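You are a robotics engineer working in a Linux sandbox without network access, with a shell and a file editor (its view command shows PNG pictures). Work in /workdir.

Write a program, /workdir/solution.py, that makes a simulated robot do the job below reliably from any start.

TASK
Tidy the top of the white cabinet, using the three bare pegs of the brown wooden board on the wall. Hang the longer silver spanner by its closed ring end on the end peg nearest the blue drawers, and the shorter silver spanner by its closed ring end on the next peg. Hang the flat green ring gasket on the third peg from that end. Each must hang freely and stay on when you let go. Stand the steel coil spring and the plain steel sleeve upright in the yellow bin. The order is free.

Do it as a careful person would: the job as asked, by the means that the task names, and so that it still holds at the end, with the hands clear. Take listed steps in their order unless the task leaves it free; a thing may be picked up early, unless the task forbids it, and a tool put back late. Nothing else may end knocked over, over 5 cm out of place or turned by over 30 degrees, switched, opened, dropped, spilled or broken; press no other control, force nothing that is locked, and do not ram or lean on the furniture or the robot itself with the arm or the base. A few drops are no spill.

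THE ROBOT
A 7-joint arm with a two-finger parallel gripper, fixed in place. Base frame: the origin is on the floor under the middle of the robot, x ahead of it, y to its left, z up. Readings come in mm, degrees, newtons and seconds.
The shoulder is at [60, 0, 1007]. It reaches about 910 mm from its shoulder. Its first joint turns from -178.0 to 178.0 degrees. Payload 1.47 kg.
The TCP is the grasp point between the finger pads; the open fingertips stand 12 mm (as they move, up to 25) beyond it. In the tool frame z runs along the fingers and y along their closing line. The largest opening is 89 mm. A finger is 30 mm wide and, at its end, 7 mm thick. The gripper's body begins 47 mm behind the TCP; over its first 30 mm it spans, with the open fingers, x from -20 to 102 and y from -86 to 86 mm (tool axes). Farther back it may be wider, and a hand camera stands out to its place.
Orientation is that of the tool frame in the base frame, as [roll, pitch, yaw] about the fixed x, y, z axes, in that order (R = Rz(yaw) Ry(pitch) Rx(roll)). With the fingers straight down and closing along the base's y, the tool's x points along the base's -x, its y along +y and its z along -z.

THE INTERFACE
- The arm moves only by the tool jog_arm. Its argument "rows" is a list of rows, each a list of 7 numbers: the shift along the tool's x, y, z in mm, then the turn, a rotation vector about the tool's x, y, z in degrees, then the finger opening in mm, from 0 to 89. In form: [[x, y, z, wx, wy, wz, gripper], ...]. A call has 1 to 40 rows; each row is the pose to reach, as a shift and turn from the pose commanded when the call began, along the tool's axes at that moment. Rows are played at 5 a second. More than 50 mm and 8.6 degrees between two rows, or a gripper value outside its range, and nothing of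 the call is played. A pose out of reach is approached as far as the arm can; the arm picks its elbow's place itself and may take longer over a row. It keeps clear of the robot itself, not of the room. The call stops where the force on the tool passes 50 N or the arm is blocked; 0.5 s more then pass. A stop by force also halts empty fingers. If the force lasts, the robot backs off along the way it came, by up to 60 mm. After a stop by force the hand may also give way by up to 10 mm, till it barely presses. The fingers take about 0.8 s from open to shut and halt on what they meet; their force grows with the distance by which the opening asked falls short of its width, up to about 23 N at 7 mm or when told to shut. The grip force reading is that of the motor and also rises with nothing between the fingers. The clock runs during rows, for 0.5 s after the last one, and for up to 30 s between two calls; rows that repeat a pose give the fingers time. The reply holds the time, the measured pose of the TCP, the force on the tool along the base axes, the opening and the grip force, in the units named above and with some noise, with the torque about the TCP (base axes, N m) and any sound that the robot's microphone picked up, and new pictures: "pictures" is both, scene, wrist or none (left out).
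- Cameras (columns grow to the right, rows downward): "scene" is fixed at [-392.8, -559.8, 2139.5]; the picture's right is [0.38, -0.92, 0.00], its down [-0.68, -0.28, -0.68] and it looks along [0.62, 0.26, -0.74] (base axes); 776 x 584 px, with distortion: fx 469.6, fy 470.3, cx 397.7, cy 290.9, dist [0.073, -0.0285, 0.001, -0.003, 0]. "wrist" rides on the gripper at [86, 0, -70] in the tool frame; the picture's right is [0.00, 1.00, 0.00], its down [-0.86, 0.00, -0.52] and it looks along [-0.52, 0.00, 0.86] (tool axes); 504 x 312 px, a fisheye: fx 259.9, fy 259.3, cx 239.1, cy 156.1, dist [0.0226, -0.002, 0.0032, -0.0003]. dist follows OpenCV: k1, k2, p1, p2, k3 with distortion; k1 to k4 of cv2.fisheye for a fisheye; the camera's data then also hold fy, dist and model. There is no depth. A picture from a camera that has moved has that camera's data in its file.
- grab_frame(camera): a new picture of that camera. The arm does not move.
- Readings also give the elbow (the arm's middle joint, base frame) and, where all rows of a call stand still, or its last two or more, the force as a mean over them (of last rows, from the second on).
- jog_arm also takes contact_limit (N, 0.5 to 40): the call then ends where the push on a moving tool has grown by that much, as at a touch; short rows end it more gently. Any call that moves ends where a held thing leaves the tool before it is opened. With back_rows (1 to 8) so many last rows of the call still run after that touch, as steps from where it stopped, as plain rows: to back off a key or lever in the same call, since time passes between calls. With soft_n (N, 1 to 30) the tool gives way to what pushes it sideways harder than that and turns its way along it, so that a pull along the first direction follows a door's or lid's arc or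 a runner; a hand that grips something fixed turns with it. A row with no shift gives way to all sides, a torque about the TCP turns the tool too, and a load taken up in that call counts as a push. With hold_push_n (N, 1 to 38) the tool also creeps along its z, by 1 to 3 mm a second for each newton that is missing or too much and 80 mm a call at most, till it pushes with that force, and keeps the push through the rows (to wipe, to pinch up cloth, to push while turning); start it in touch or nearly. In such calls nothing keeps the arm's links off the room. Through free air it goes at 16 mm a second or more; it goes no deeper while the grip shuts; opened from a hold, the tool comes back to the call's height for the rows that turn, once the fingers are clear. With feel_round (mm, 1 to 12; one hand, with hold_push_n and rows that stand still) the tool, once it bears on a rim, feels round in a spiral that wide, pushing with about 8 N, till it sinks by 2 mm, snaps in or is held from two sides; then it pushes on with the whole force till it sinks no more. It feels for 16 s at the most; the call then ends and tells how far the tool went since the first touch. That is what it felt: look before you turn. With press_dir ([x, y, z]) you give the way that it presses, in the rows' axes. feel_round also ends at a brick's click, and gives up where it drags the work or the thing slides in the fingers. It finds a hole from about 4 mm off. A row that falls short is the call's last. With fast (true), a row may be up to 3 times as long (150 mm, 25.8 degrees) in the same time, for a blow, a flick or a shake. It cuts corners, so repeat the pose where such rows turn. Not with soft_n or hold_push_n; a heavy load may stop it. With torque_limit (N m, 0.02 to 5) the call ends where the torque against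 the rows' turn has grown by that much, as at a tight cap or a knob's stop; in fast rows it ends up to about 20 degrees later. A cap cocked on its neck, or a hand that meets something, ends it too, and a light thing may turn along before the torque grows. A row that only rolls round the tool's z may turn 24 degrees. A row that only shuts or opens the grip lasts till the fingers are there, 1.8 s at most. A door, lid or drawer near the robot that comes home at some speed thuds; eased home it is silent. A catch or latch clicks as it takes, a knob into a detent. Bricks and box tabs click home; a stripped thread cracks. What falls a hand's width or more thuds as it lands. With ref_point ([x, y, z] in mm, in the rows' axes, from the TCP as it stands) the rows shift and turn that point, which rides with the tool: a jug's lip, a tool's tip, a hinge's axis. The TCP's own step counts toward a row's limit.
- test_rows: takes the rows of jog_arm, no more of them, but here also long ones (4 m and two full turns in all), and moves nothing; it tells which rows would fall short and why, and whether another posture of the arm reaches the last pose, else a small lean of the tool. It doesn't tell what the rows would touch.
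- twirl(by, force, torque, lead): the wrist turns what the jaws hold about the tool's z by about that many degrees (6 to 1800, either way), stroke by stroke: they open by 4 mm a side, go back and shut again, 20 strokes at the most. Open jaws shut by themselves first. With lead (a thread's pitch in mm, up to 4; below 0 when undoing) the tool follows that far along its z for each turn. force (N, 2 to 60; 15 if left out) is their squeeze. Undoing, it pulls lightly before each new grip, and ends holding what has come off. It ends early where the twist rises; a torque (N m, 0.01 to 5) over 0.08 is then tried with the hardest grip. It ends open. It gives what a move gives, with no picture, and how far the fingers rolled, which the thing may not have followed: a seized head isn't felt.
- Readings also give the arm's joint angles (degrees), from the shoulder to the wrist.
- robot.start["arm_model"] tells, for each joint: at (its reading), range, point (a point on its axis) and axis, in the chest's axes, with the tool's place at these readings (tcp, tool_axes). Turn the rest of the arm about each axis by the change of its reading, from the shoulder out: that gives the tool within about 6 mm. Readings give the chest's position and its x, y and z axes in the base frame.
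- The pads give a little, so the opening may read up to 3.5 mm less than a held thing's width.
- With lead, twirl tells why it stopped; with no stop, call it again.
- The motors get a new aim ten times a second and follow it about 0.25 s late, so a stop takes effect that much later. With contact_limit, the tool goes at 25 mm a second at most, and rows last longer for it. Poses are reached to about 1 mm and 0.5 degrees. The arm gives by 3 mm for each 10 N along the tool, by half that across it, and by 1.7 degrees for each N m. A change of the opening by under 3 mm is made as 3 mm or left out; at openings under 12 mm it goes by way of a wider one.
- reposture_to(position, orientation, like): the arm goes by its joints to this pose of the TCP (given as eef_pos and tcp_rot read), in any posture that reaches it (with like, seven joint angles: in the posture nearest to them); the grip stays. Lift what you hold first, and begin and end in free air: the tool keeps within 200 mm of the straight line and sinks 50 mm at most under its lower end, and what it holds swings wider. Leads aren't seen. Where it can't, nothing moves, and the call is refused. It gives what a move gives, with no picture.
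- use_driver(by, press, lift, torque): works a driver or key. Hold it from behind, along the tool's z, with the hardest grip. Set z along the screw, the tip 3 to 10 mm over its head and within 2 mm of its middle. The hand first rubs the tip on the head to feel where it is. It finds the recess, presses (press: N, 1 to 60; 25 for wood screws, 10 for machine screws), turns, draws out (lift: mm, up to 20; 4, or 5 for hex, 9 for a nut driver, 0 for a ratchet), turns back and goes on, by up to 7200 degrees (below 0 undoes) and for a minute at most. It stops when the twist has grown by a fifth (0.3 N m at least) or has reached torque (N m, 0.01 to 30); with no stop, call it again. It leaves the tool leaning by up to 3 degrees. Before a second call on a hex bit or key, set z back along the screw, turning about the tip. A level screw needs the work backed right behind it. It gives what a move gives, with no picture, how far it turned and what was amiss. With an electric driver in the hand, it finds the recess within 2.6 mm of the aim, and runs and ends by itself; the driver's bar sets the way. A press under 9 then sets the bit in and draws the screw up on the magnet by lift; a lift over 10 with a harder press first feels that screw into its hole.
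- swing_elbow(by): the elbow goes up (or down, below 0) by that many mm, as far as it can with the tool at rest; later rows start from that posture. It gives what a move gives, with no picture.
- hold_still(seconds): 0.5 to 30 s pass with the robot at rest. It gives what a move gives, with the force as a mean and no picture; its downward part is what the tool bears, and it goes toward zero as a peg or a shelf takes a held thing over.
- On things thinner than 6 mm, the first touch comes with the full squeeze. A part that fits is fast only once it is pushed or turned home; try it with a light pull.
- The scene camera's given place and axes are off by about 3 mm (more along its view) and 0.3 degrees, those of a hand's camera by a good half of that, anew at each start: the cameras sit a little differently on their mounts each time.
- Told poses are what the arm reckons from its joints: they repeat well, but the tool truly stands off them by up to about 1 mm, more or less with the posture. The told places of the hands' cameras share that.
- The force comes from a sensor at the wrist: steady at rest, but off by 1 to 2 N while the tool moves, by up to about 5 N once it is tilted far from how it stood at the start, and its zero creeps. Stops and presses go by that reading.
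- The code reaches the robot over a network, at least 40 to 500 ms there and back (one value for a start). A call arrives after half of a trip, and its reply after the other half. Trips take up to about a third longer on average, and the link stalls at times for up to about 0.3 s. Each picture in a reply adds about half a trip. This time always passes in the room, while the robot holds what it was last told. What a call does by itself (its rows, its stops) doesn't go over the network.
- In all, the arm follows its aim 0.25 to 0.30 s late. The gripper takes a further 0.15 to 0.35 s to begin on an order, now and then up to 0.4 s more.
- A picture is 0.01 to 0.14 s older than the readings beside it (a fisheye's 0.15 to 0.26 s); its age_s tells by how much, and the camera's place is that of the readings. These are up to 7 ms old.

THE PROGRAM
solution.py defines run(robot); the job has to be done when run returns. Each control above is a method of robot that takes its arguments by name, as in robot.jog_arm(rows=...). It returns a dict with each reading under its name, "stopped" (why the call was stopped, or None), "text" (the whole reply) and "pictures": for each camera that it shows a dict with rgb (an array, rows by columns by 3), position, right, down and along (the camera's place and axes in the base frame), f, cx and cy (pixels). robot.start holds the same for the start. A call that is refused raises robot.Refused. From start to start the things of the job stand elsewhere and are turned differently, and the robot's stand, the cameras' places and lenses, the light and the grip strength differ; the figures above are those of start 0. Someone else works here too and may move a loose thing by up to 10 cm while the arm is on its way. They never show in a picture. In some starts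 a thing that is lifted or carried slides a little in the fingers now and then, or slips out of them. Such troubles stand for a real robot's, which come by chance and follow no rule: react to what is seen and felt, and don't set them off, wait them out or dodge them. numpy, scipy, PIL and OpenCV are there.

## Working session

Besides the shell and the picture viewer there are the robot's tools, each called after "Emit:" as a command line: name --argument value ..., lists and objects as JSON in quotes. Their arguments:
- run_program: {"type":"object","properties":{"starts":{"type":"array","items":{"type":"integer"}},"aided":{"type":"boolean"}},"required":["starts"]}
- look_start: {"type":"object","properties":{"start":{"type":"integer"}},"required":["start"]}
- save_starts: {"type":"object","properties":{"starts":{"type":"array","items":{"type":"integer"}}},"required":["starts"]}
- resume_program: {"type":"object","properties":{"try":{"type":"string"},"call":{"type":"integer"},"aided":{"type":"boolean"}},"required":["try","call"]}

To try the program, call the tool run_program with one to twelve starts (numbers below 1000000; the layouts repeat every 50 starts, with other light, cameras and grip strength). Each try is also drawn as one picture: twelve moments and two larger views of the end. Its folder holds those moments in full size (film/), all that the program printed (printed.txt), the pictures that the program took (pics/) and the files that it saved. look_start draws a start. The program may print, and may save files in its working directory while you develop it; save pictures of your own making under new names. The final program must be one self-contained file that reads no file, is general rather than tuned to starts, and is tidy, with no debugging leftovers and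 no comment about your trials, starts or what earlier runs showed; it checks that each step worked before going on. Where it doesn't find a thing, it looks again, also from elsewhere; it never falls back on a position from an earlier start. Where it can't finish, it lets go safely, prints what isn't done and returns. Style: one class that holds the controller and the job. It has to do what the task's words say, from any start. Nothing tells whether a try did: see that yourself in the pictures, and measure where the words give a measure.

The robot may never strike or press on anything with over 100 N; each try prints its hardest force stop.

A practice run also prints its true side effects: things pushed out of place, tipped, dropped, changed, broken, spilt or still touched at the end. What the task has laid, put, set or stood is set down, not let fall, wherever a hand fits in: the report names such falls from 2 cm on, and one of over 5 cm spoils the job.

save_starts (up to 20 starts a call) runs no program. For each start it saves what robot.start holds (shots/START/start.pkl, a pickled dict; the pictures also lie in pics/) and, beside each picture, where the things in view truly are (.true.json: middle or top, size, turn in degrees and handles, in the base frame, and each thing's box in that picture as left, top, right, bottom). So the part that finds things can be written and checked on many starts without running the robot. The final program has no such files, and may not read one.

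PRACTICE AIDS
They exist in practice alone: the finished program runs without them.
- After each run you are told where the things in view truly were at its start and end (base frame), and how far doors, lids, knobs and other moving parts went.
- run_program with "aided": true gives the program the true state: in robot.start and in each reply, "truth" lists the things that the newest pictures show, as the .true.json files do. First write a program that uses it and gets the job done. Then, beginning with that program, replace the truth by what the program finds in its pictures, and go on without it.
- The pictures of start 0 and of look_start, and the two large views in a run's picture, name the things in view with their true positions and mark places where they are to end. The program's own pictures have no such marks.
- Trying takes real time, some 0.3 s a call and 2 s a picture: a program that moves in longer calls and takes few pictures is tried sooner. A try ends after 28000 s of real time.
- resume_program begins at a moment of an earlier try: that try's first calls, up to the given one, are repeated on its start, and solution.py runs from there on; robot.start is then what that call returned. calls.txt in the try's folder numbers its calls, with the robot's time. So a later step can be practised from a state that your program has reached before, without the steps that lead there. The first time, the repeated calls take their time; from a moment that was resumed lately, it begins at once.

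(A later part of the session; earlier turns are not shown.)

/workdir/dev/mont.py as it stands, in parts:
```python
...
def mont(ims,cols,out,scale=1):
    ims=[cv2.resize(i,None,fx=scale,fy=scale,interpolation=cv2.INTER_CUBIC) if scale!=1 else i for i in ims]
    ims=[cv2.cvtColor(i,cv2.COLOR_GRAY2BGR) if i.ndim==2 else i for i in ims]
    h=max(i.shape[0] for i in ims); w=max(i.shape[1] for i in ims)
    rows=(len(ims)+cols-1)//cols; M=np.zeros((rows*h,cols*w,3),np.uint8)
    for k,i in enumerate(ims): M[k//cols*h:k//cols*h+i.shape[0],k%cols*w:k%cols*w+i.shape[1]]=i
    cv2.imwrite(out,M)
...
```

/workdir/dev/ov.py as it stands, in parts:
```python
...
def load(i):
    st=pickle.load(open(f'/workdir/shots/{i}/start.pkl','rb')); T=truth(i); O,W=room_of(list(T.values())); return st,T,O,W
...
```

```bash
cd /workdir && cat dev/aided.py dev/off.py dev/lib.py dev/showlog.py dev/ov.py dev/mont.py dev/feas.py
```

```text
import sys,os,time,pickle,traceback; sys.path.insert(0,'/workdir/dev')
os.environ['OMP_NUM_THREADS']='1'
from off import *
from lib import room_of
np.set_printoptions(precision=1,suppress=True,linewidth=200)
class Logged(Tidier):
    def __init__(s,robot):
        s.log=[('start',robot.start,None)]; s.out=open('calls.log','w'); super().__init__(robot)
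    def note(s,*a): print(*a,file=s.out,flush=True)
    def call(s,control,**kw):
        tag='>'.join(f.name for f in traceback.extract_stack()[:-1] if f.filename.endswith(('main.py','aided.py')) and f.name not in('run','work','do','call'))
        t0=time.time()
        try: return super().call(control,**kw)
        except s.robot.Refused as e: s.note('REFUSED',e,kw); raise
        finally:
            r=s.reading
            if 'like' in kw and s.off_posture(np.array(kw['like']))>6: print('  !! posture off',np.round(kw['like']),s.joints.round())
            s.log.append((tag,r,s.state()))
            s.note(len(s.log)-1,tag,control,len(kw.get('rows',())),'t',r['time'],'at',s.pose[0],'q',np.round(r['joint angles']).astype(int),'F',r['force'],'w',r['gripper_width'],r['stopped'] or '','real %.1f'%(time.time()-t0))
    def keep(s,r):
        tag='>'.join(f.name for f in traceback.extract_stack()[:-1] if f.filename.endswith(('main.py','aided.py')) and f.name not in('run','work','do','call'))
        s.log.append((tag,{**s.reading,**r},s.state())); s.note(len(s.log)-1,tag,list(r['pictures']))
    def state(s): return dict(base_at=s.base_at.copy(),base_axes=s.base_axes.copy(),load=s.load and (s.load.thing.name,s.load.hold.offset,s.load.hold.frame),things={x.name:(None if x.at is None else np.array(x.at),x.yaw) for x in s.things+[s.bin]})
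    def save(s): pickle.dump(s.log,open('log.pkl','wb'))
class Aided(Logged):
    def picture(s,cam):
        r=s.robot.grab_frame(camera=cam); s.truth={t['name']:t for t in r['truth']}; s.keep(r)
    def learn(s):
        for k,n in NAMES.items():
            th=getattr(s,k)
            if n in s.truth and not (s.load and s.load.thing is th) and not (getattr(th,'done',0) and th.kind!='upright'):
                at,yaw=true_pose(s,k,s.truth[n])
                if th.at is not None and np.linalg.norm(at-th.at)>3: print('  moved',k,th.at,'->',at,'tilt',s.truth[n]['tilt'])
                th.at,th.yaw=at,yaw
    def see_again(s,thing): s.picture('wrist'); s.learn()
    def see_ring(s):
        s.picture('wrist'); th=s.load.thing; key=[k for k in NAMES if getattr(s,k) is th][0]
        ring,axes=s.ring_as_taken(th,s.load.hold); T=s.truth.get(NAMES[key])
        if T:
            at,fr=s.pose; c=(s.base_at+s.base_axes@T['centre']-at)@fr
            print('  in hand',key,c,'expected',ring-X*{'long':123.3,'short':83.7,'gasket':0}[key],'tilt',T['tilt'],'tool tilt %.1f'%np.degrees(np.arccos(-fr[2,2])))
        return ring,axes
    def survey(s):
        for x,y,d,tilts in ((-20,-720,380,(35,25,45,15)),(170,-720,370,(62,52,72)),(170,-930,370,(62,52,72)),(120,-1120,380,(62,52,72)),(-20,-980,380,(40,50,30))):
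            target=np.array([x,y,TOP]); radial=bearing(target-s.base_at)
            ok=s.face(target,d,[(radial*k,t) for t in tilts for k in (0.5,0,1,1.5)])
            if ok: s.see_again(None)
            else: print('no view',y)
    def work(s):
        s.truth={t['name']:t for t in s.reading['truth']}
        set_room(s,*room_of(s.reading['truth'])); s.learn()
        s.tips=[np.array([-k*130,-69,1400.])-LIP_WAY*21 for k in range(3)]
        for az in (105,70):
            if s.face(np.array([-130,-40,1370.]),300,[(az,t) for t in (82,75,100)]): s.picture('wrist')
        s.survey(); s.picture('scene'); s.learn()
        for n in range(9):
            todo=[x for x in s.things if not x.done and x.at is not None]
            if not todo: break
            t0=time.time(); p=s.next_plan(todo)
            if not p: print('NOPLAN'); break
            print(p.thing.name,'tilt %.0f'%np.degrees(np.arccos(min(1,-p.hold.frame[2,2]))),'cost %.0f'%p.hold.cost,'merit %.0f'%p.merit,'park' if p.later else '','plan %.0fs'%(time.time()-t0),'call',len(s.log))
            try: s.do(p)
            except Setback as e:
                print('SETBACK',e,'call',len(s.log)); s.picture('wrist'); s.picture('scene')
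                if s.load: break
                s.back_out(); s.survey()
        s.picture('scene')
def run(robot):
    s=Aided(robot); t0=time.time()
    try: s.work()
    finally: s.save(); print('real %.0fs robot %.0fs calls %d'%(time.time()-t0,s.reading['time'],len(s.log)))
import sys,time,pickle,json,warnings; warnings.simplefilter('ignore')
sys.path.insert(0,'/workdir/dev')
import numpy as np, glob
from ov import load as load_shot
np.set_printoptions(precision=0,suppress=True,linewidth=200)
def source(): return ''.join(open(f).read() for f in sorted(glob.glob('/workdir/src/[a-z]_*.py')))
open('/workdir/dev/main.py','w').write(source())
from main import *
NAMES={'long':'twenty-two millimeter ring spanner','short':'fourteen millimeter ring spanner','gasket':'ring gasket','sleeve':'sleeve for shrinking','spring':'seal spring','bin':'yellow parts bin'}
def set_room(t,O,W):
    t.base_axes=W.T.copy(); t.base_at=-W.T@(O+W[:,1]*40)
def true_pose(t,key,th):
    c=t.base_at+t.base_axes@np.array(th['centre']); yaw=th['yaw']+bearing(t.base_axes[:,0]); z=th['foot_top_z'][0]
    c[2]=z
    if key=='long': yaw+=180; c=c+heading(yaw)*123.3
    if key=='short': yaw+=180; c=c+heading(yaw)*83.7
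    if key=='bin': yaw-=90; c=c+heading(yaw)*4
    return c,(yaw+180)%360-180
def make(i):
    st,T,O,W=load_shot(i)
    t=Tidier(Record(start=st)); set_room(t,O,W)
    for k,n in NAMES.items():
        th=getattr(t,k); th.at,th.yaw=true_pose(t,k,T[n])
    t.tips=[np.array([-k*130,-69,1400.])-LIP_WAY*21 for k in range(3)]
    return t
import numpy as np, cv2, pickle
from scipy.spatial.transform import Rotation as Rot
def unit(v): v=np.asarray(v,float); return v/np.linalg.norm(v)
def rot(axis,deg): return Rot.from_rotvec(unit(axis)*np.radians(deg)).as_matrix()
def pose_of(r): return np.array(r['eef_pos'],float), Rot.from_euler('xyz',r['tcp_rot'],degrees=True).as_matrix()
def frame(z,xh):
    z=unit(z); x=unit(np.asarray(xh,float)-np.dot(xh,z)*z); return np.column_stack([x,np.cross(z,x),z])
def project(c,P):
    P=np.asarray(P,float); sh=P.shape[:-1]; P=P.reshape(-1,3)
    Q=(P-c['position'])@np.column_stack([c['right'],c['down'],c['along']])
    k=c['dist']
    if c['model']=='fisheye':
        r=np.hypot(Q[:,0],Q[:,1])+1e-9; t=np.arctan2(r,Q[:,2]); t2=t*t
        s=t*(1+t2*(k[0]+t2*(k[1]+t2*(k[2]+t2*k[3]))))/r
        x,y=Q[:,0]*s,Q[:,1]*s
    else:
        a,b=Q[:,0]/Q[:,2],Q[:,1]/Q[:,2]; r2=a*a+b*b; g=1+r2*(k[0]+r2*(k[1]+r2*k[4]))
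        x=a*g+2*k[2]*a*b+k[3]*(r2+2*a*a); y=b*g+k[2]*(r2+2*b*b)+2*k[3]*a*b
    return np.stack([c['cx']+c['f']*x,c['cy']+c['fy']*y],-1).reshape(sh+(2,))
def rays(c,uv):
    uv=np.asarray(uv,float).reshape(-1,1,2); K=np.array([[c['f'],0,c['cx']],[0,c['fy'],c['cy']],[0,0,1.]])
    if c['model']=='fisheye': n=cv2.fisheye.undistortPoints(uv,K,np.asarray(c['dist'],float))
    else: n=cv2.undistortPoints(uv,K,np.asarray(c['dist'],float))
    n=n.reshape(-1,2); d=np.column_stack([n,np.ones(len(n))])@np.array([c['right'],c['down'],c['along']])
    return d/np.linalg.norm(d,axis=1,keepdims=True)
def onplane(c,uv,p0,n):
    d=rays(c,uv); t=(np.dot(p0,n)-np.dot(c['position'],n))/(d@n); return c['position']+d*t[:,None]
class Arm:
    def __init__(s,start):
        m=start['arm_model']; s.at=np.array(m['at']); s.rng=np.array(m['range']); C=np.array(start['chest position'])
        s.pt=np.array(m['point'])+C; s.ax=np.array([unit(a) for a in m['axis']]); s.tcp=np.array(m['tcp'])+C; s.R=np.array(m['tool_axes']).T
    def fk(s,q):
        R=np.eye(3); t=np.zeros(3); P=[];A=[];Rs=[]
        for i in range(7):
            P.append(R@s.pt[i]+t); A.append(R@s.ax[i])
            r=Rot.from_rotvec(s.ax[i]*np.radians(q[i]-s.at[i])).as_matrix()
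            t=t+R@(s.pt[i]-r@s.pt[i]); R=R@r; Rs.append((R,t))
        return R@s.tcp+t,R@s.R,np.array(P),np.array(A)
    def ik(s,p,R,q0,n=100):
        q=np.array(q0,float)
        for _ in range(n):
            t,Rt,P,A=s.fk(q); e=np.r_[p-t,200*Rot.from_matrix(R@Rt.T).as_rotvec()]
            if np.linalg.norm(e)<0.05: break
            J=np.vstack([np.cross(A,t-P).T,200*A.T])
            dq=np.degrees(J.T@np.linalg.solve(J@J.T+100*np.eye(6),e)); dq*=min(1,15/np.abs(dq).max())
            q=np.clip(q+dq,s.rng[:,0]+3,s.rng[:,1]-3)
        return q,np.linalg.norm(e)
class Ctl:
    def __init__(s,robot):
        s.robot=robot; s.r=robot.start; s.grip=s.r['gripper_width']; s.log=[]; s.arm=Arm(robot.start) if 'arm_model' in robot.start else None
    def keep(s,r,tag):
        s.r=r; s.log.append((tag,r))
        print(tag,'t',r.get('time'),'pos',r['eef_pos'],'rot',r['tcp_rot'],'q',r['joint angles'],'el',r['elbow'],'F',r['force'],'T',r['wrist_torque'],'w',r['gripper_width'],r['finger_force'],'STOP' if r['stopped'] else '',r['stopped'] or '')
        return r
    def rows(s,p,R,grip=None,step=45,turn=8):
        p0,R0=pose_of(s.r); R=R0 if R is None else R
        d=R0.T@(np.asarray(p,float)-p0); w=np.degrees(Rot.from_matrix(R0.T@R).as_rotvec())
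        n=int(max(1,np.ceil(np.linalg.norm(d)/step),np.ceil(np.linalg.norm(w)/turn)))
        if grip is not None: s.grip=grip
        return [[*(d*k/n),*(w*k/n),min(89,s.grip)] for k in range(1,n+1)]
    def go(s,p,R=None,grip=None,tag='go',pictures=None,step=45,turn=8,hold=0,**kw):
        rows=s.rows(p,R,grip,step,turn); rows+= [rows[-1]]*hold
        rows=[[float(v) for v in r] for r in rows]
        if pictures: kw['pictures']=pictures
        return s.keep(s.robot.jog_arm(rows=rows,**kw),tag)
    def repost(s,p,R,like=None,tag='repost'):
        kw={} if like is None else {'like':[float(v) for v in like]}
        return s.keep(s.robot.reposture_to(position=[float(v) for v in p],orientation=Rot.from_matrix(R).as_euler('xyz',degrees=True).tolist(),**kw),tag)
    def save(s,name='log.pkl'): pickle.dump(s.log,open(name,'wb'))
def room_of(truth):
    th=truth['things'] if isinstance(truth,dict) else truth
    p=[t for t in th if 'sixth peg' in t['name']][0]
    a=np.radians(p['yaw']); n=np.array([np.cos(a),np.sin(a),0]); u=np.array([-n[1],n[0],0])
    return np.array([*p['top'][:2],0.]),np.column_stack([u,-n,[0,0,1]])
import sys,pickle,cv2; sys.path.insert(0,'/workdir/dev')
from mont import mont
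import glob
def L(run): return pickle.load(open(glob.glob(f'/workdir/runs/{int(run):03d}_*')[0]+'/log.pkl','rb'))
if __name__=='__main__':
    log=L(sys.argv[1]); lo,hi=int(sys.argv[2]),int(sys.argv[3]); pat=sys.argv[4] if len(sys.argv)>4 else ''
    ims=[]
    for k,(tag,r,st) in enumerate(log):
        if lo<=k<=hi and 'wrist' in r.get('pictures',{}) and pat in tag:
            im=r['pictures']['wrist']['rgb'][...,::-1].copy(); cv2.putText(im,f'{k} {tag[:30]}',(5,305),0,0.45,(0,255,255),1); ims.append(im)
    mont(ims,3 if len(ims)<13 else 4,'/tmp/m.png',1)
import sys; sys.path.insert(0,'/workdir/dev')
from lib import *
import json
from mont import mont
def truth(i):
    T={}
    for c in ('scene','wrist'):
        for th in json.load(open(f'/workdir/shots/{i}/pics/000_{c}.true.json'))['things']: T[th['name']]=th
    return T
def load(i):
    st=pickle.load(open(f'/workdir/shots/{i}/start.pkl','rb')); T=truth(i); O,W=room_of(list(T.values())); return st,T,O,W
def drawbox(im,c,O,W,lo,hi,col,s=1):
    import itertools
    for ax in range(3):
        o=[a for a in range(3) if a!=ax]
        for a,b in itertools.product((0,1),(0,1)):
            P=np.zeros((30,3)); P[:,ax]=np.linspace(lo[ax],hi[ax],30); P[:,o[0]]=(lo,hi)[a][o[0]]; P[:,o[1]]=(lo,hi)[b][o[1]]
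            Pw=O+P@W.T; ok=(Pw-c['position'])@c['along']>0.55*np.linalg.norm(Pw-c['position'],axis=1)
            if ok.sum()>1: cv2.polylines(im,[np.round(((project(c,Pw[ok])+.5)*s-.5)*16).astype(np.int32)],False,col,1,cv2.LINE_AA,4)
import sys,cv2,numpy as np
def mont(ims,cols,out,scale=1):
    ims=[cv2.resize(i,None,fx=scale,fy=scale,interpolation=cv2.INTER_CUBIC) if scale!=1 else i for i in ims]
    ims=[cv2.cvtColor(i,cv2.COLOR_GRAY2BGR) if i.ndim==2 else i for i in ims]
    h=max(i.shape[0] for i in ims); w=max(i.shape[1] for i in ims)
    rows=(len(ims)+cols-1)//cols; M=np.zeros((rows*h,cols*w,3),np.uint8)
    for k,i in enumerate(ims): M[k//cols*h:k//cols*h+i.shape[0],k%cols*w:k%cols*w+i.shape[1]]=i
    cv2.imwrite(out,M)
if __name__=='__main__':
    ims=[]
    for f in sys.argv[4:]:
        i=cv2.imread(f); cv2.putText(i,f.split('/')[-1][:-4],(5,14),0,0.45,(0,255,255),1); ims.append(i)
    mont(ims,int(sys.argv[2]),sys.argv[1],float(sys.argv[3]))
import sys; sys.path.insert(0,'/workdir/dev')
from off import *
def tl(h): return int(round(np.degrees(np.arccos(min(1,-h.frame[2,2])))))
for i in map(int,sys.argv[1:]):
    t=make(i); t0=time.time(); s=f'{i:2d} '
    for n in range(12):
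        todo=[x for x in t.things if not x.done]
        if not todo: break
        p=t.next_plan(todo)
        if not p: s+=f' NOPLAN {[x.name for x in todo]}'; break
        th=p.thing; w=t.best_way(t.ways_to_take(th,p.hold))
        s+=f' {th.name.split()[-1][:3] if th.kind!="spanner" else th.name[:4]} t{tl(p.hold)}'+(f'h{p.hold.cost-tl(p.hold)/8:.0f}' if th.kind=='upright' else '')+f' {w.merit:.0f}'
        if p.later:
            w=t.way_to_park(th,p.hold,p.later,th.at); th.at=w.at; th.yaw=bearing(w.axes[:,0]); s+=f' PARK{w.merit:.0f}|'
        else:
            w=t.best_way(t.options(th,p.hold,t.bin_placings(th),2)) if th.kind=='upright' else t.way_to_thread(th,*t.ring_as_taken(th,p.hold)); s+=f'/{w.merit:.0f}|'; th.done=True
            th.at=w.at if th.kind=='upright' else t.tips[th.peg]+(0,45,-20)
    print(s,f'{time.time()-t0:.0f}s',flush=True)
```

```bash
cd /workdir && for s in 0 8 19; do echo == $s; cat runs/013_start$s/printed.txt | cut -c1-220; grep -n REFUSED runs/013_start$s/calls.log | cut -c1-330; done
```

```text
== 0
  !! posture off [116. -67. -42.  63. -35.  73. -29.] [103. -54. -60.  64.  -5.  68. -42.]
longer spanner tilt 0 cost 0 merit 38  plan 0s call 19
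  in hand long [-48.4  -0.5  21.9] expected [-49.3   0.   20.5] tilt 71 tool tilt 70.1
shorter spanner tilt 0 cost 0 merit 40  plan 0s call 49
  in hand short [-17.1   0.9  21.8] expected [-15.7   0.   21.6] tilt 66 tool tilt 66.0
ring gasket tilt 0 cost 0 merit 39  plan 0s call 76
  !! posture off [ -6. -31. -67.  81.  43.  58.  12.] [-72.   1. -16. 107.   0.  72. -43.]
  in hand gasket [-1.4 41.9 23.5] expected [ 0.  41.  21.9] tilt 70 tool tilt 70.0
sleeve tilt 22 cost 3 merit 30  plan 1s call 106
coil spring tilt 45 cost 13 merit 12  plan 1s call 123
real 522s robot 255s calls 141
86:REFUSED it found no way there; nothing moved {'position': [121.4014985563199, -506.64644882463085, 1469.943195253677], 'orientation': [-92.21669799745872, -12.892540376365561, -115.86826130566045], 'like': [-6.305577053242773, -31.397422331794637, -66.60000890740616, 80.88860563436589, 43.44556491733174, 57.689815966563394, 1
== 8
longer spanner tilt 0 cost 0 merit 30 park plan 0s call 20
longer spanner tilt 0 cost 0 merit 38  plan 0s call 36
  !! posture off [-19.  28.  11.  45.  53.  67. -60.] [-55.  -5.  27. 117.  14.  75.  25.]
SETBACK the arm fell short of its aim (no stop was told) call 52
real 159s robot 78s calls 55
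46:REFUSED it found no way there; nothing moved {'position': [752.2449056570488, 9.603383271069903, 1369.0776824523139], 'orientation': [179.9536208932871, -69.980952077918, 45.02814013876274], 'like': [-19.100255991877077, 27.999628064100083, 10.577216236223185, 44.9237551779013, 53.10466826978513, 66.71662601891309, -59.780533
== 19
longer spanner tilt 0 cost 0 merit 29 park plan 0s call 20
SETBACK the longer spanner left the fingers call 30
longer spanner tilt 0 cost 0 merit 37  plan 0s call 46
  !! posture off [ 41.  28.   5.  45.  49.  57. -54.] [ 27. -13.  -7. 114.  24.  79.  -4.]
SETBACK the arm fell short of its aim (no stop was told) call 62
real 189s robot 92s calls 65
56:REFUSED it found no way there; nothing moved {'position': [474.8053817990852, 588.5661997241737, 1369.1603780896376], 'orientation': [179.96899973757402, -69.9903139203844, 90.02225105459844], 'like': [41.41893290491818, 28.2715478912501, 5.203578499210895, 45.43067540664255, 49.41472753205058, 57.0342795660816, -53.561550575
```

```bash
cd /workdir && cut -c1-200 runs/013_start8/calls.log | head -70
```

```text
1 face>travel><genexpr>>sweep>sweep reposture_to 0 t 1.9 at [-228.3 -318.3 1386. ] q [103 -53 -41  75 -31  94 -86] F [0.2, 0.3, -0.9] w 88.8  real 2.5
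2 face>travel><genexpr>>sweep>sweep>sweep reposture_to 0 t 3.5 at [-162.6 -269.1 1445.6] q [116 -56 -46  63 -34  82 -59] F [0.1, 0.5, -0.5] w 88.8  real 1.7
3 face>travel><genexpr>>sweep>sweep>sweep reposture_to 0 t 5.0 at [ -85.1 -208.9 1463.9] q [131 -61 -49  51 -39  69 -31] F [0.4, 0.3, -1.0] w 88.8  real 1.8
4 picture ['wrist']
5 face>travel><genexpr>>sweep>sweep reposture_to 0 t 7.3 at [-314.1 -371.6 1659.2] q [ 71 -40 -26  76   2  47 -36] F [0.4, -0.2, -0.4] w 88.8  real 2.5
6 face>travel><genexpr>>sweep>sweep reposture_to 0 t 9.4 at [-189.9 -205.  1463.2] q [ 14 -20  -4 100  38  24 -39] F [0.2, 0.1, -0.8] w 88.8  real 3.7
7 picture ['wrist']
8 survey>face>travel><genexpr>>sweep reposture_to 0 t 11.9 at [ -73.5 -459.6 1091. ] q [-60 -21  19 125  46  68 -34] F [-0.3, 0.1, -0.4] w 88.8  real 3.2
9 survey>face>travel><genexpr>>sweep reposture_to 0 t 13.5 at [ -76.  -718.5 1172.8] q [-94 -41  23 128  34  61 -34] F [0.0, -0.1, -0.4] w 88.8  real 3.1
10 survey>see_again>picture ['wrist']
11 survey>face>travel><genexpr>>sweep reposture_to 0 t 15.6 at [   0.9 -715.5 1108.4] q [-90 -34  35 142  90  20 -79] F [0.2, -0.4, -0.6] w 88.8  real 3.0
12 survey>see_again>picture ['wrist']
13 survey>face>travel><genexpr>>sweep reposture_to 0 t 17.0 at [   4.  -902.3 1108.4] q [-106  -16   29  130   86   25  -90] F [-0.6, -0.4, -0.5] w 88.8  real 1.9
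14 survey>see_again>picture ['wrist']
15 survey>face>travel><genexpr>>sweep reposture_to 0 t 19.4 at [  -45.3 -1067.9  1116.8] q [-94  -2   0 117  75  29 -90] F [0.0, -0.5, -0.5] w 88.8  real 3.2
16 survey>see_again>picture ['wrist']
17 survey>face>travel><genexpr>>sweep reposture_to 0 t 22.2 at [ -96.8 -959.5 1166.3] q [-94 -20   2 120  28  48 -44] F [-0.2, -0.4, -0.3] w 88.8  real 3.7
18 survey>see_again>picture ['wrist']
19 picture ['scene']
20 take>travel><genexpr>>sweep reposture_to 0 t 24.8 at [  16.3 -659.5 1024.6] q [-55   4   9 103  -1  73  -1] F [-0.2, -0.2, 0.0] w 88.8  real 3.3
21 take>grip jog_arm 4 t 27.1 at [  16.3 -659.5 1024.6] q [-55   4   9 103  -1  73  -1] F [-0.1, -0.1, -0.1] w 39.3  real 3.0
22 take>see_again>picture ['wrist']
23 take>go_in>jog jog_arm 7 t 33.1 at [  63.2 -660.7  933.1] q [-54  16   8 102  -3  62   1] F [-0.2, 0.0, 0.1] w 39.3  real 7.9
24 take>see_again>picture ['wrist']
25 take>jog jog_arm 1 t 34.1 at [  64.2 -659.8  932.2] q [-54  17   8 102  -2  62   1] F [-0.2, 0.0, 0.0] w 39.3  real 1.5
26 take>jog jog_arm 6 t 36.1 at [  63.7 -659.4  924.4] q [-54  17   8 103  -3  60   1] F [-0.3, 0.1, 0.7] w 39.3 stopped in row 6: the force on the tool changed by as much as was asked; the commanded 
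27 take>grip jog_arm 8 t 39.0 at [  64.7 -659.5  925.5] q [-54  17   7 103  -2  60   1] F [-0.2, 0.1, 6.3] w 21.9  real 6.0
28 take>back_out>jog jog_arm 9 t 41.4 at [  16.1 -659.8 1021.4] q [-53   4   7 103  -1  73  -1] F [-0.1, -0.1, -3.1] w 21.9  real 5.2
29 park>travel><genexpr>>sweep reposture_to 0 t 42.7 at [   2.2 -637.9 1023.3] q [-52   2   8 106   0  73   2] F [-0.1, -0.2, -2.9] w 21.9  real 2.2
30 park>see_again>picture ['wrist']
31 park>set_down>go_in>jog jog_arm 4 t 47.3 at [   2.6 -637.2  934.5] q [-51   5   7 117  -1  58   2] F [-0.1, 0.0, -3.0] w 21.9  real 9.3
32 park>set_down>jog jog_arm 10 t 49.2 at [   2.1 -637.1  925.6] q [-51   5   7 118  -1  57   2] F [-0.3, -0.1, -2.5] w 21.9 stopped in row 7: the force on the tool changed by as much as was asked; th
33 park>set_down>grip jog_arm 4 t 51.3 at [   2.2 -637.   925.6] q [-51   5   7 118  -1  57   2] F [-0.2, -0.1, 0.0] w 38.7  real 3.5
34 park>set_down>back_out>jog jog_arm 6 t 53.2 at [   2.8 -638.6 1022.8] q [-50   2   6 106   0  73   2] F [-0.3, 0.3, -0.1] w 38.7  real 2.8
35 park>see_again>picture ['wrist']
36 take>travel><genexpr>>sweep reposture_to 0 t 54.4 at [  17.  -638.8 1024.1] q [-50   4   6 102   0  73   2] F [-0.2, 0.4, -0.8] w 38.7  real 1.7
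37 take>grip jog_arm 4 t 55.9 at [  17.  -638.9 1024.5] q [-50   4   6 103   0  73   2] F [-0.1, 0.2, 0.0] w 38.7  real 2.0
38 take>see_again>picture ['wrist']
39 take>go_in>jog jog_arm 8 t 61.8 at [  65.3 -638.2  933.1] q [-45  16   0 102   0  62   2] F [-0.2, 0.2, -0.2] w 38.7  real 7.6
40 take>see_again>picture ['wrist']
41 take>jog jog_arm 1 t 63.1 at [  66.  -638.2  932.1] q [-45  17   0 101   0  62   1] F [0.1, -0.4, -0.2] w 38.7  real 1.7
42 take>jog jog_arm 6 t 64.9 at [  66.2 -638.4  924.4] q [-44  17   0 102   0  61   1] F [-0.3, 0.3, 0.9] w 39.3 stopped in row 6: the force on the tool changed by as much as was asked; the commanded 
43 take>grip jog_arm 8 t 68.0 at [  66.6 -637.9  925.1] q [-44  17   0 102   0  60   1] F [-0.2, 0.1, 5.9] w 22.5  real 6.2
44 take>back_out>jog jog_arm 9 t 70.5 at [  16.2 -638.8 1020.7] q [-44   4  -1 103   0  73   1] F [0.1, 0.1, -3.2] w 22.5  real 5.9
45 hang>travel><genexpr>>sweep reposture_to 0 t 72.1 at [ -96.1 -468.   993.6] q [-55  -5  27 117  14  75  25] F [-0.1, 0.0, -3.2] w 21.9  real 4.0
REFUSED it found no way there; nothing moved {'position': [752.2449056570488, 9.603383271069903, 1369.0776824523139], 'orientation': [179.9536208932871, -69.980952077918, 45.02814013876274], 'like': [
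46 hang>travel><genexpr>>sweep reposture_to 0 t 72.1 at [ -96.1 -468.   993.6] q [-55  -5  27 117  14  75  25] F [-0.1, 0.0, -3.2] w 21.9  real 0.3
47 hang>travel><genexpr>>sweep>sweep reposture_to 0 t 74.0 at [   5.9 -280.9 1179.6] q [-37  12  19  81  34  71 -17] F [-0.2, 0.5, -4.1] w 22.5  real 4.1
48 hang>travel><genexpr>>sweep>sweep reposture_to 0 t 75.7 at [  -0.5 -145.  1369.2] q [-19  28  11  45  52  67 -59] F [0.1, 0.4, -3.5] w 22.5  real 5.1
49 hang>jog jog_arm 2 t 76.8 at [ -44.8 -155.8 1368.2] q [-21  14  12  65  57  62 -65] F [0.1, 0.3, -3.8] w 22.5  real 2.5
50 hang>picture ['wrist']
51 hang>jog jog_arm 3 t 78.4 at [  24.8 -155.3 1369. ] q [-19  42  12  22  49  74 -54] F [0.3, 0.2, -3.6] w 22.5  real 3.9
52 picture ['wrist']
53 picture ['scene']
54 picture ['scene']
```

```bash
cd /workdir && cat > dev/showlog.py <<'EOF'
import sys,pickle,cv2; sys.path.insert(0,'/workdir/dev')
from mont import mont
import glob
def L(run):
    run=str(run); a,*b=run.split('_')
    return pickle.load(open(glob.glob(f'/workdir/runs/{int(a):03d}_start{b[0] if b else "*"}')[0]+'/log.pkl','rb'))
if __name__=='__main__':
    log=L(sys.argv[1]); lo,hi=int(sys.argv[2]),int(sys.argv[3]); pat=sys.argv[4] if len(sys.argv)>4 else ''
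    ims=[]
    for k,(tag,r,st) in enumerate(log):
        if lo<=k<=hi and 'wrist' in r.get('pictures',{}) and pat in tag:
            im=r['pictures']['wrist']['rgb'][...,::-1].copy(); cv2.putText(im,f'{k} {tag[:30]}',(5,305),0,0.45,(0,255,255),1); ims.append(im)
    mont(ims,3 if len(ims)<13 else 4,'/tmp/m.png',1)
EOF
python dev/showlog.py 13_0 0 50; cp /tmp/m.png /tmp/m1.png; python dev/showlog.py 13_0 50 150
```

```text
(no output)
```

View /tmp/m1.png

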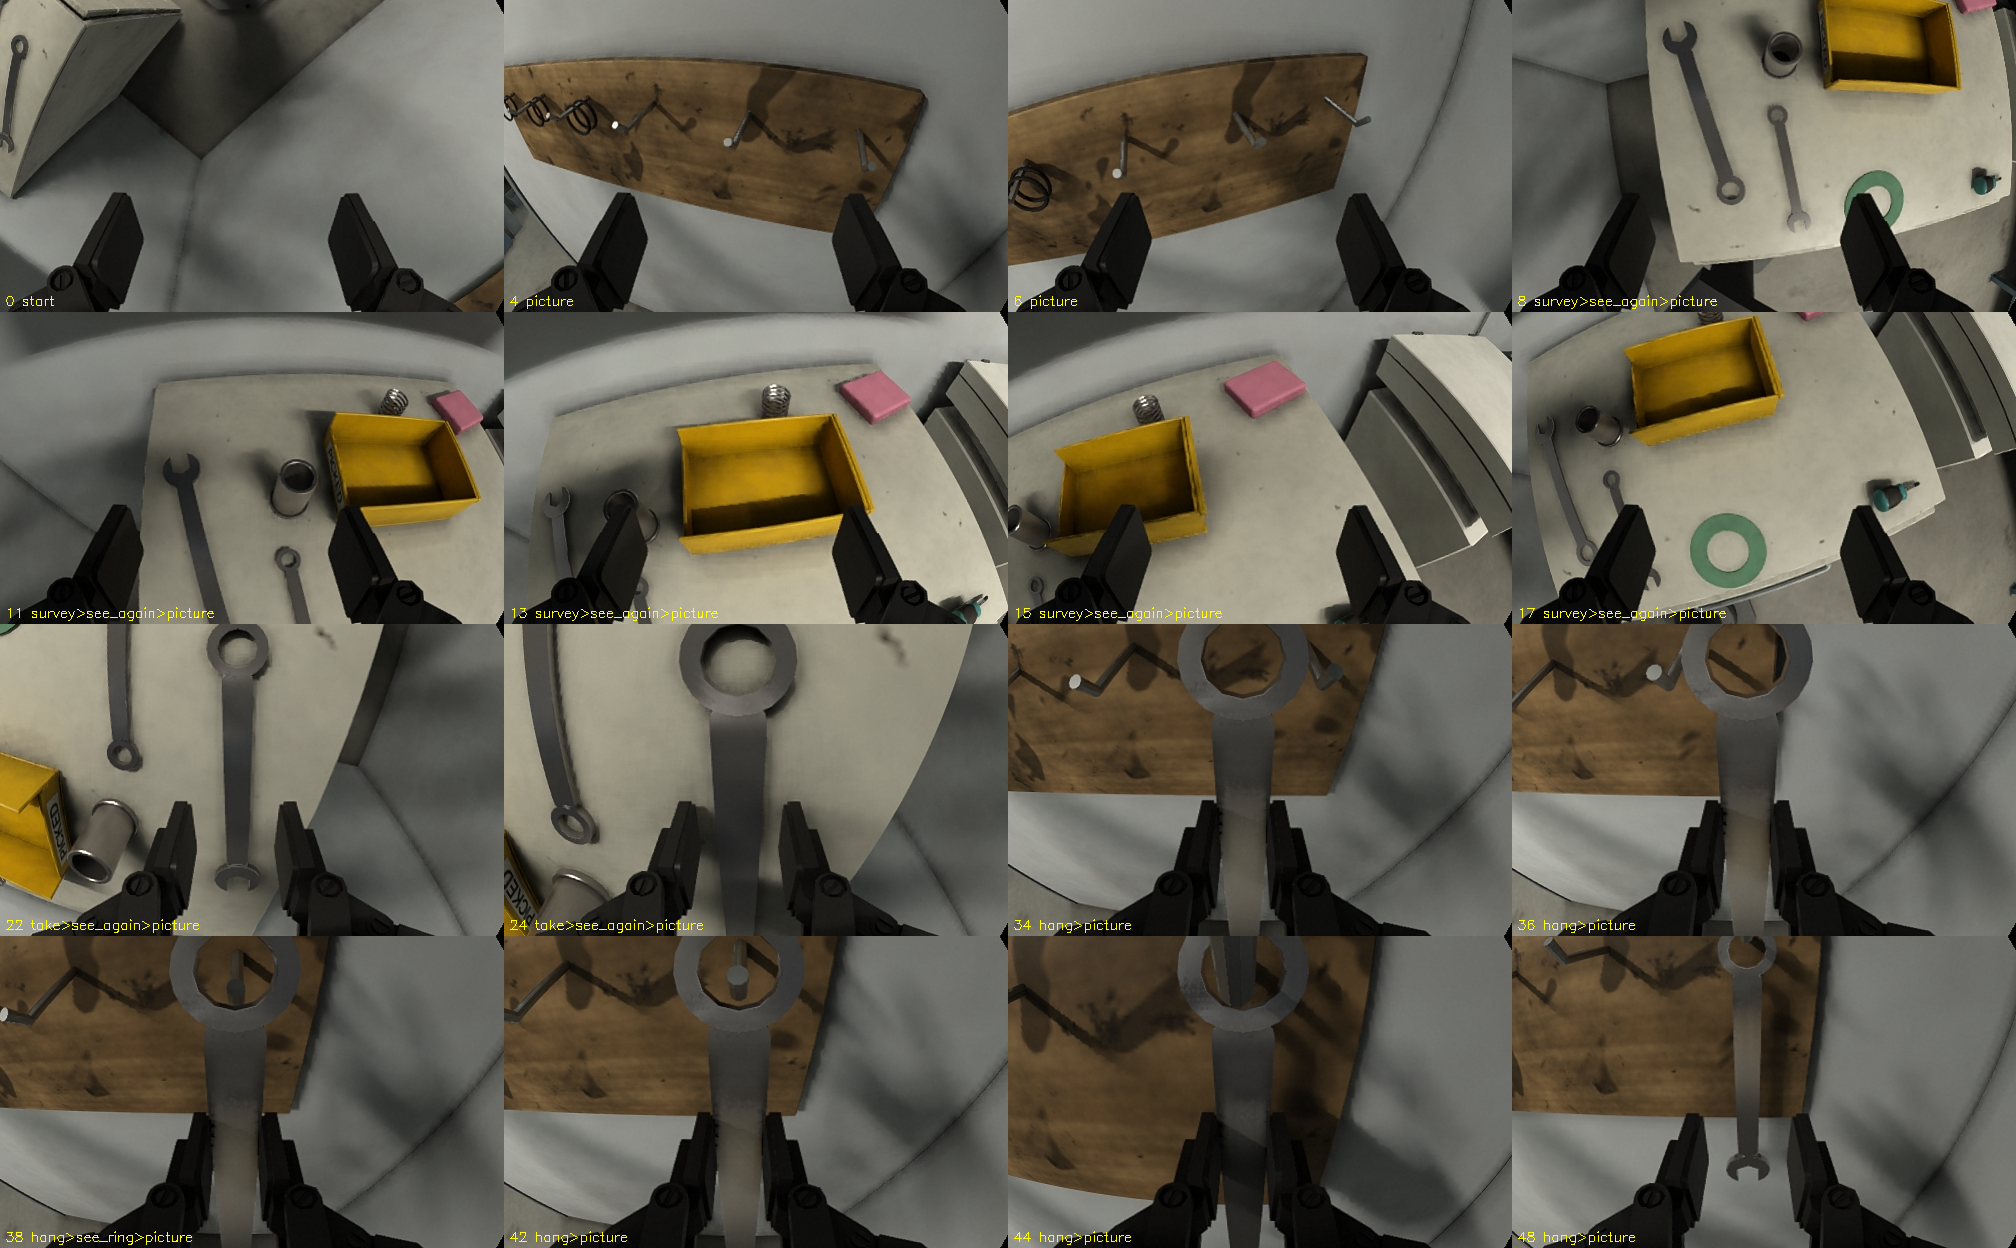

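View /tmp/m.png

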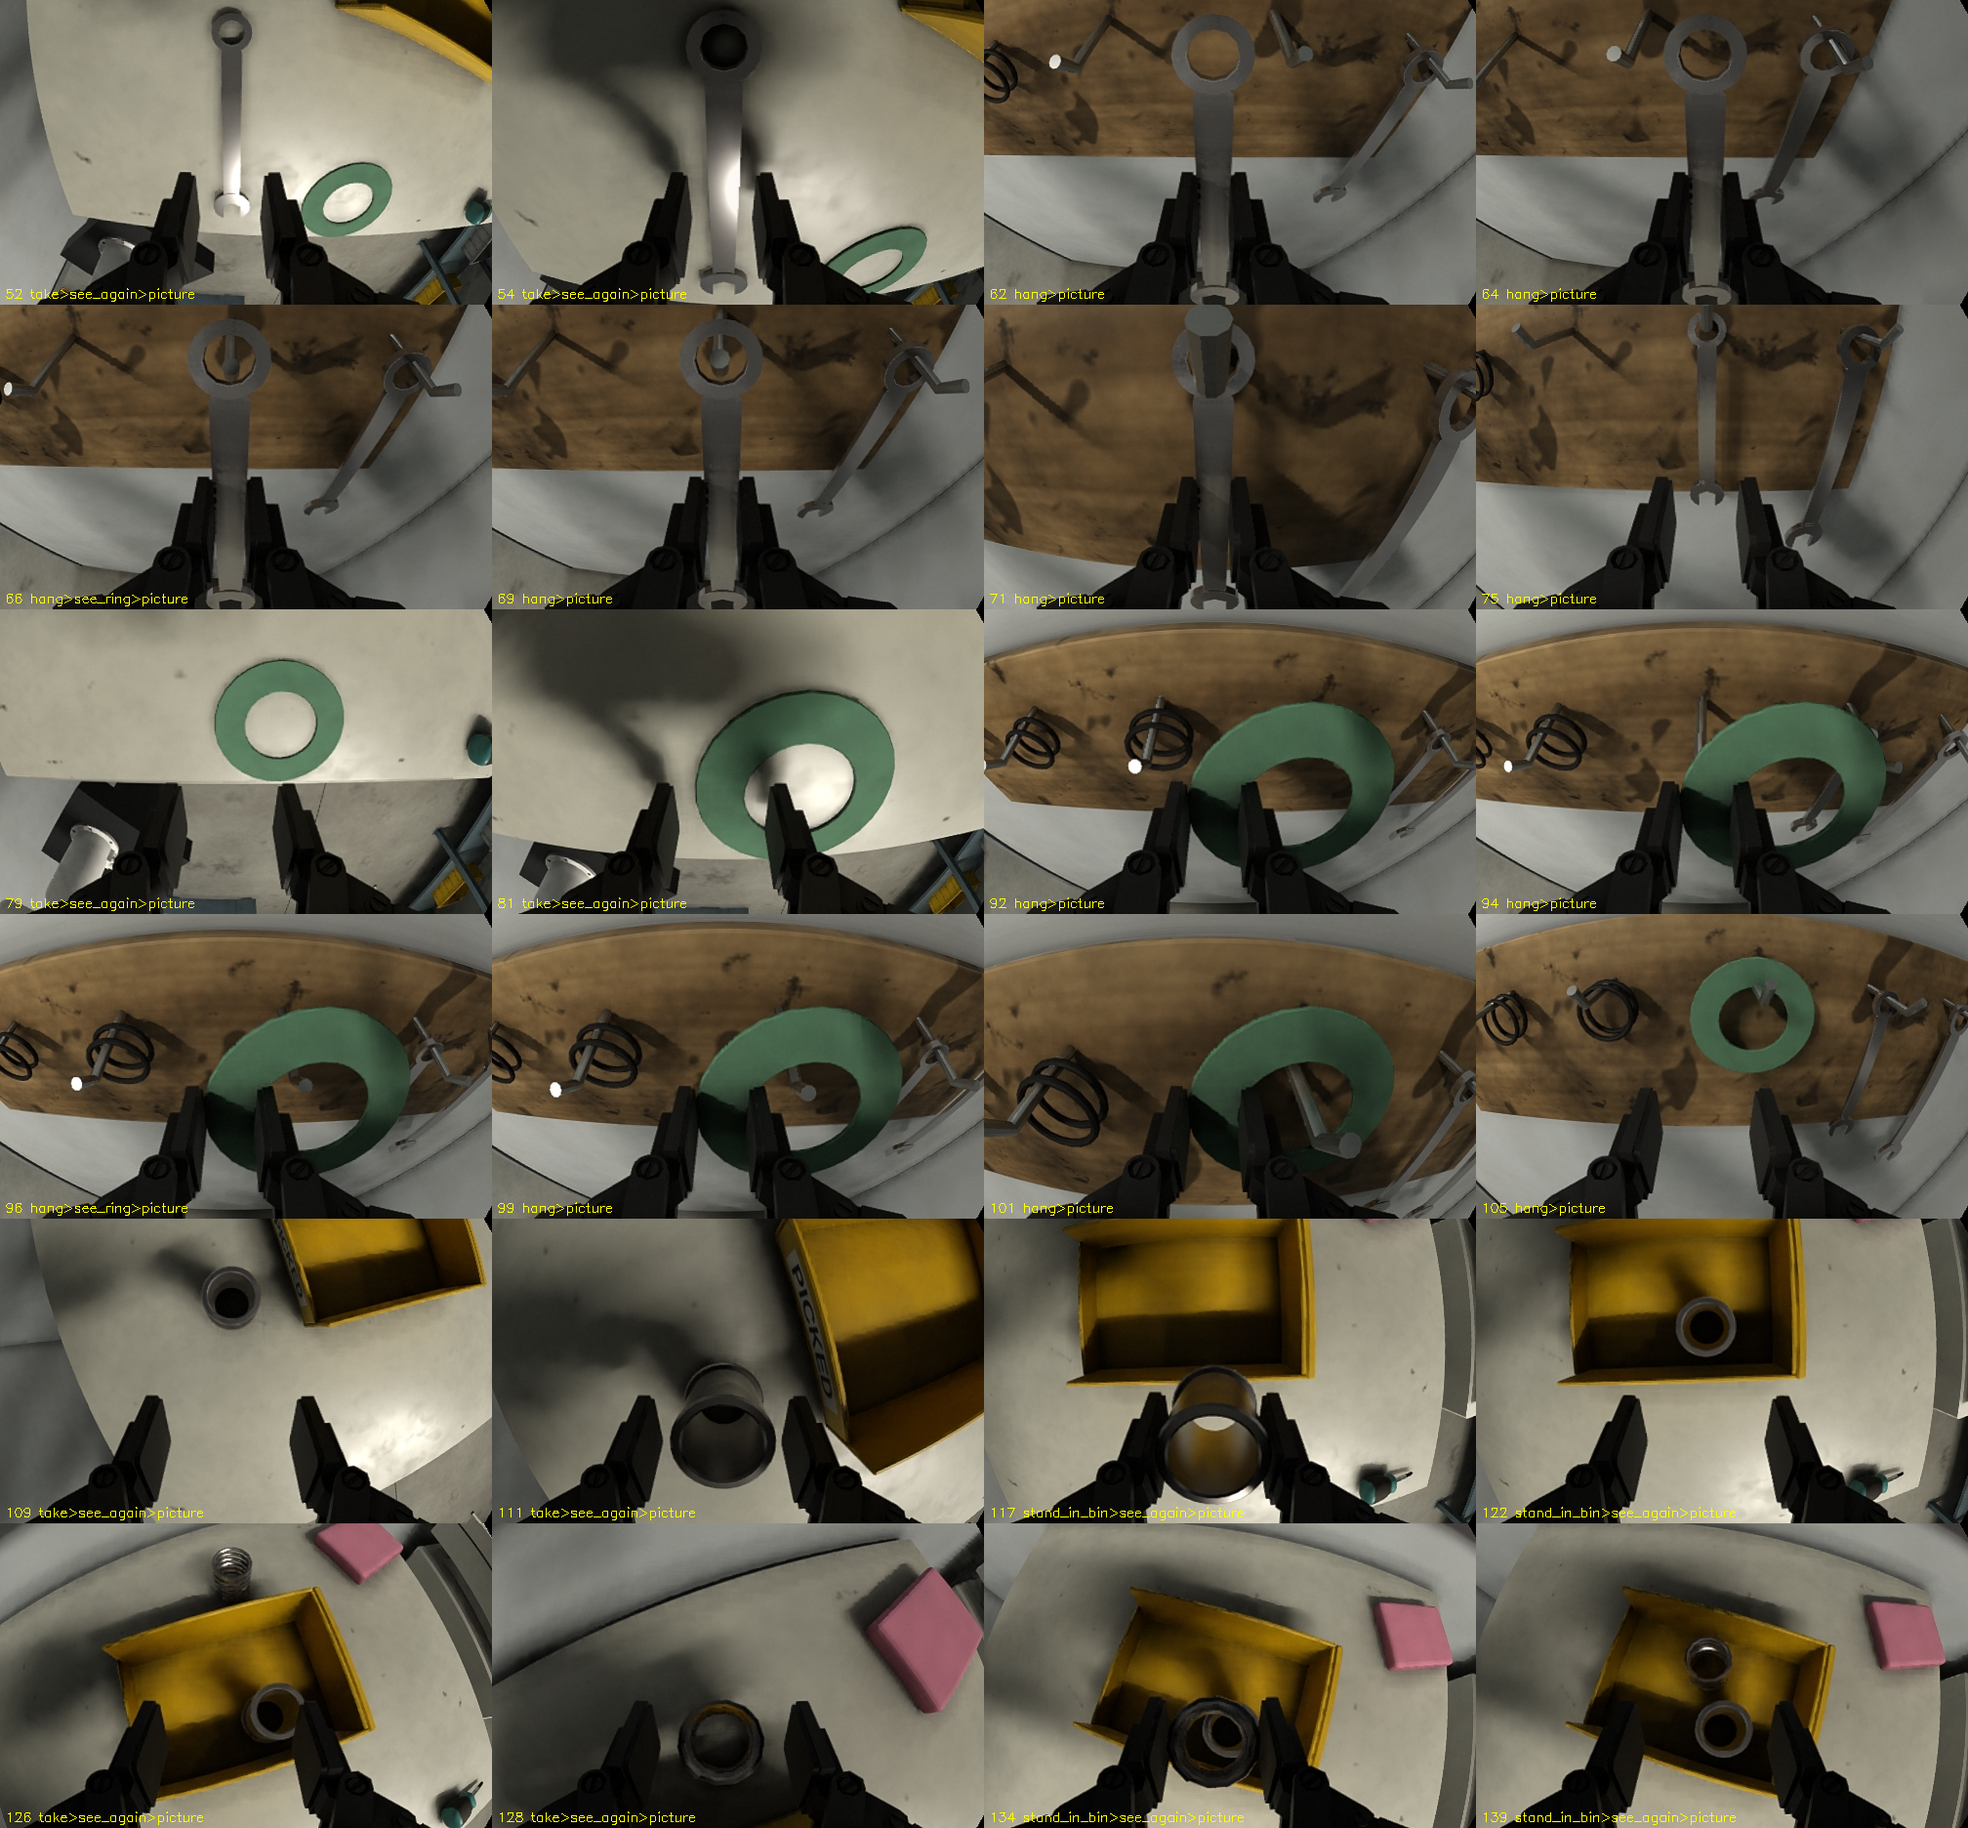

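```bash
cd /workdir && sed -n 26,34p runs/013_start19/calls.log | cut -c1-330; python - <<'EOF'
import sys; sys.path.insert(0,'dev')
from showlog import L
log=L('13_19')
for k in range(27,32): print(k,log[k][0],log[k][1].get('text','')[:600].replace('\n',' | '))
import numpy as np
for k,(tag,r,st) in enumerate(log[:36]):
    for t in r.get('truth',[]):
        if 'twenty-two' in t['name'] and k>18: print(k,tag,t['centre'],t['yaw'],t['tilt'])
print(log[0][1]['pictures']['wrist'].keys())
print(log[22][1]['truth'][0])
EOF
grep -n "sleeve\|moved" runs/013_start4/printed.txt | cut -c1-200; ls runs/013_start4; grep -i -n "moved\|someone" runs/013_start4/calls.txt | head
```

```text
26 take>jog jog_arm 6 t 38.7 at [  52.1 -612.4  923.6] q [ 10   5   4 119   0  56  12] F [-0.3, -0.3, 0.8] w 39.2 stopped in row 6: the force on the tool changed by as much as was asked; the commanded pose now lies on the row's line, as far along as the tool got real 2.4
27 take>grip jog_arm 8 t 42.1 at [  52.8 -612.   924.5] q [ 10   5   4 118  -1  56  12] F [0.3, 0.1, 6.6] w 22.4  real 5.2
28 take>back_out>jog jog_arm 9 t 44.6 at [  16.3 -612.8 1020.1] q [ 10  -6   5 114   1  71  12] F [-0.1, -0.5, -3.1] w 22.0  real 5.5
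29 park>travel><genexpr>>sweep reposture_to 0 t 46.3 at [   7.4 -649.4 1026.4] q [ 15  -9  -3 117   0  72  33] F [-0.1, -0.6, 0.2] w 0.0 the held thing left the tool; the commanded pose is now the measured one real 3.4
30 picture ['wrist']
31 picture ['scene']
32 survey>face>travel><genexpr>>sweep>sweep reposture_to 0 t 48.2 at [ -27.3 -687.8 1109.7] q [  8 -31  -1 128   0  66  17] F [-0.2, -1.1, -0.9] w 0.0  real 2.1
33 survey>face>travel><genexpr>>sweep>sweep>sweep reposture_to 0 t 49.3 at [ -50.4 -705.2 1144.1] q [  5 -42   0 133   0  62  10] F [-0.3, -1.1, -1.1] w 0.0  real 1.7
34 survey>face>travel><genexpr>>sweep>sweep>sweep reposture_to 0 t 50.5 at [ -75.9 -720.8 1171.9] q [  2 -52   0 138  -1  59   2] F [0.0, -0.8, -2.2] w 0.0  real 2.1
27 take>grip time: 42.1 | eef_pos: [527.8, 122.0, 924.5] | tcp_rot: [180.0, -0.4, 2.9] | force: [0.3, 0.1, 6.6] | mean force: [-0.65, -0.49, 6.16] | wrist_torque: [0.01, -0.07, -0.05] | gripper_width: 22.4 | finger_force: 27.9 | joint angles: [10.3, 4.9, 4.5, 118.4, -0.6, 56.3, 12.2] | elbow: [135.1, 18.0, 1294.0] | joints allow a turn about the tool's z of: [160.0, -190.0] | chest position: [-0.1, -0.1, 1007.0] | chest axes: [[1.0, 0.0, 0.0001], [0.0, 1.0, 0.0], [-0.0001, 0.0, 1.0]]
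28 take>back_out>jog time: 44.6 | eef_pos: [491.3, 121.2, 1020.1] | tcp_rot: [-179.6, 0.2, 2.9] | force: [-0.1, -0.5, -3.1] | wrist_torque: [0.07, -0.03, 0.01] | gripper_width: 22.0 | finger_force: 28.0 | joint angles: [10.4, -5.7, 4.8, 114.4, 0.9, 71.4, 12.0] | elbow: [81.9, 8.0, 1304.1] | joints allow a turn about the tool's z of: [160.0, -190.0] | chest position: [0.0, -0.1, 1007.0] | chest axes: [[1.0, 0.0, 0.0], [0.0, 1.0, 0.0], [0.0, 0.0, 1.0]]
29 park>travel><genexpr>>sweep time: 46.3 | eef_pos: [482.4, 84.6, 1026.4] | tcp_rot: [-179.8, -0.1, -21.7] | force: [-0.1, -0.6, 0.2] | wrist_torque: [0.07, 0.0, 0.0] | gripper_width: 0.0 | finger_force: 22.6 | joint angles: [14.9, -9.3, -3.3, 117.2, -0.5, 72.0, 33.4] | elbow: [65.0, -2.0, 1305.0] | chest position: [-0.1, -0.3, 1007.0] | chest axes: [[1.0, -0.0001, 0.0], [0.0001, 1.0, 0.0001], [0.0, -0.0001, 1.0]] | stopped: the held thing left the tool; the commanded pose is now the measured one
30 picture taken
31 picture taken
19 picture [542.0, 122.0, 903.0] -177.0 0
20 take>travel><genexpr>>sweep [542.0, 122.0, 903.0] -177.0 0
21 take>grip [542.0, 122.0, 903.0] -177.0 0
22 take>see_again>picture [542.0, 122.0, 903.0] -177.0 0
23 take>go_in>jog [542.0, 122.0, 903.0] -177.0 0
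24 take>see_again>picture [542.0, 122.0, 903.0] -177.0 0
25 take>jog [542.0, 122.0, 903.0] -177.0 0
26 take>jog [542.0, 122.0, 903.0] -177.0 0
27 take>grip [542.0, 122.0, 903.0] -177.0 0
28 take>back_out>jog [505.0, 121.0, 999.0] -177.0 0
29 park>travel><genexpr>>sweep [490.0, 63.0, 903.0] 152.0 0
30 picture [490.0, 63.0, 903.0] 152.0 0
31 picture [490.0, 63.0, 903.0] 152.0 0
32 survey>face>travel><genexpr>>sweep>sweep [490.0, 63.0, 903.0] 152.0 0
33 survey>face>travel><genexpr>>sweep>sweep>sweep [490.0, 63.0, 903.0] 152.0 0
34 survey>face>travel><genexpr>>sweep>sweep>sweep [490.0, 63.0, 903.0] 152.0 0
35 survey>see_again>picture [490.0, 63.0, 903.0] 152.0 0
dict_keys(['position', 'right', 'down', 'along', 'f', 'cx', 'cy', 'fy', 'dist', 'model', 'age_s', 'rgb'])
{'name': 'twenty-two millimeter ring spanner', 'centre': [542.0, 122.0, 903.0], 'size': [289.0, 51.0, 7.0], 'yaw': -177.0, 'tilt': 0, 'foot_top_z': [900.0, 907.0]}
8:sleeve tilt 65 cost 11 merit 13  plan 4s call 130
9:  moved sleeve [ 204. -762.  900.] -> [ 150. -772.  900.] tilt 0
10:SETBACK the sleeve is no longer between the fingers call 136
11:sleeve tilt 65 cost 11 merit 12  plan 4s call 153
12:  moved sleeve [ 298.  -987.8  904. ] -> [ 295. -987.  904.] tilt 0
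calls.log
calls.txt
film
film.png
log.pkl
pics
printed.txt
solution.py
```

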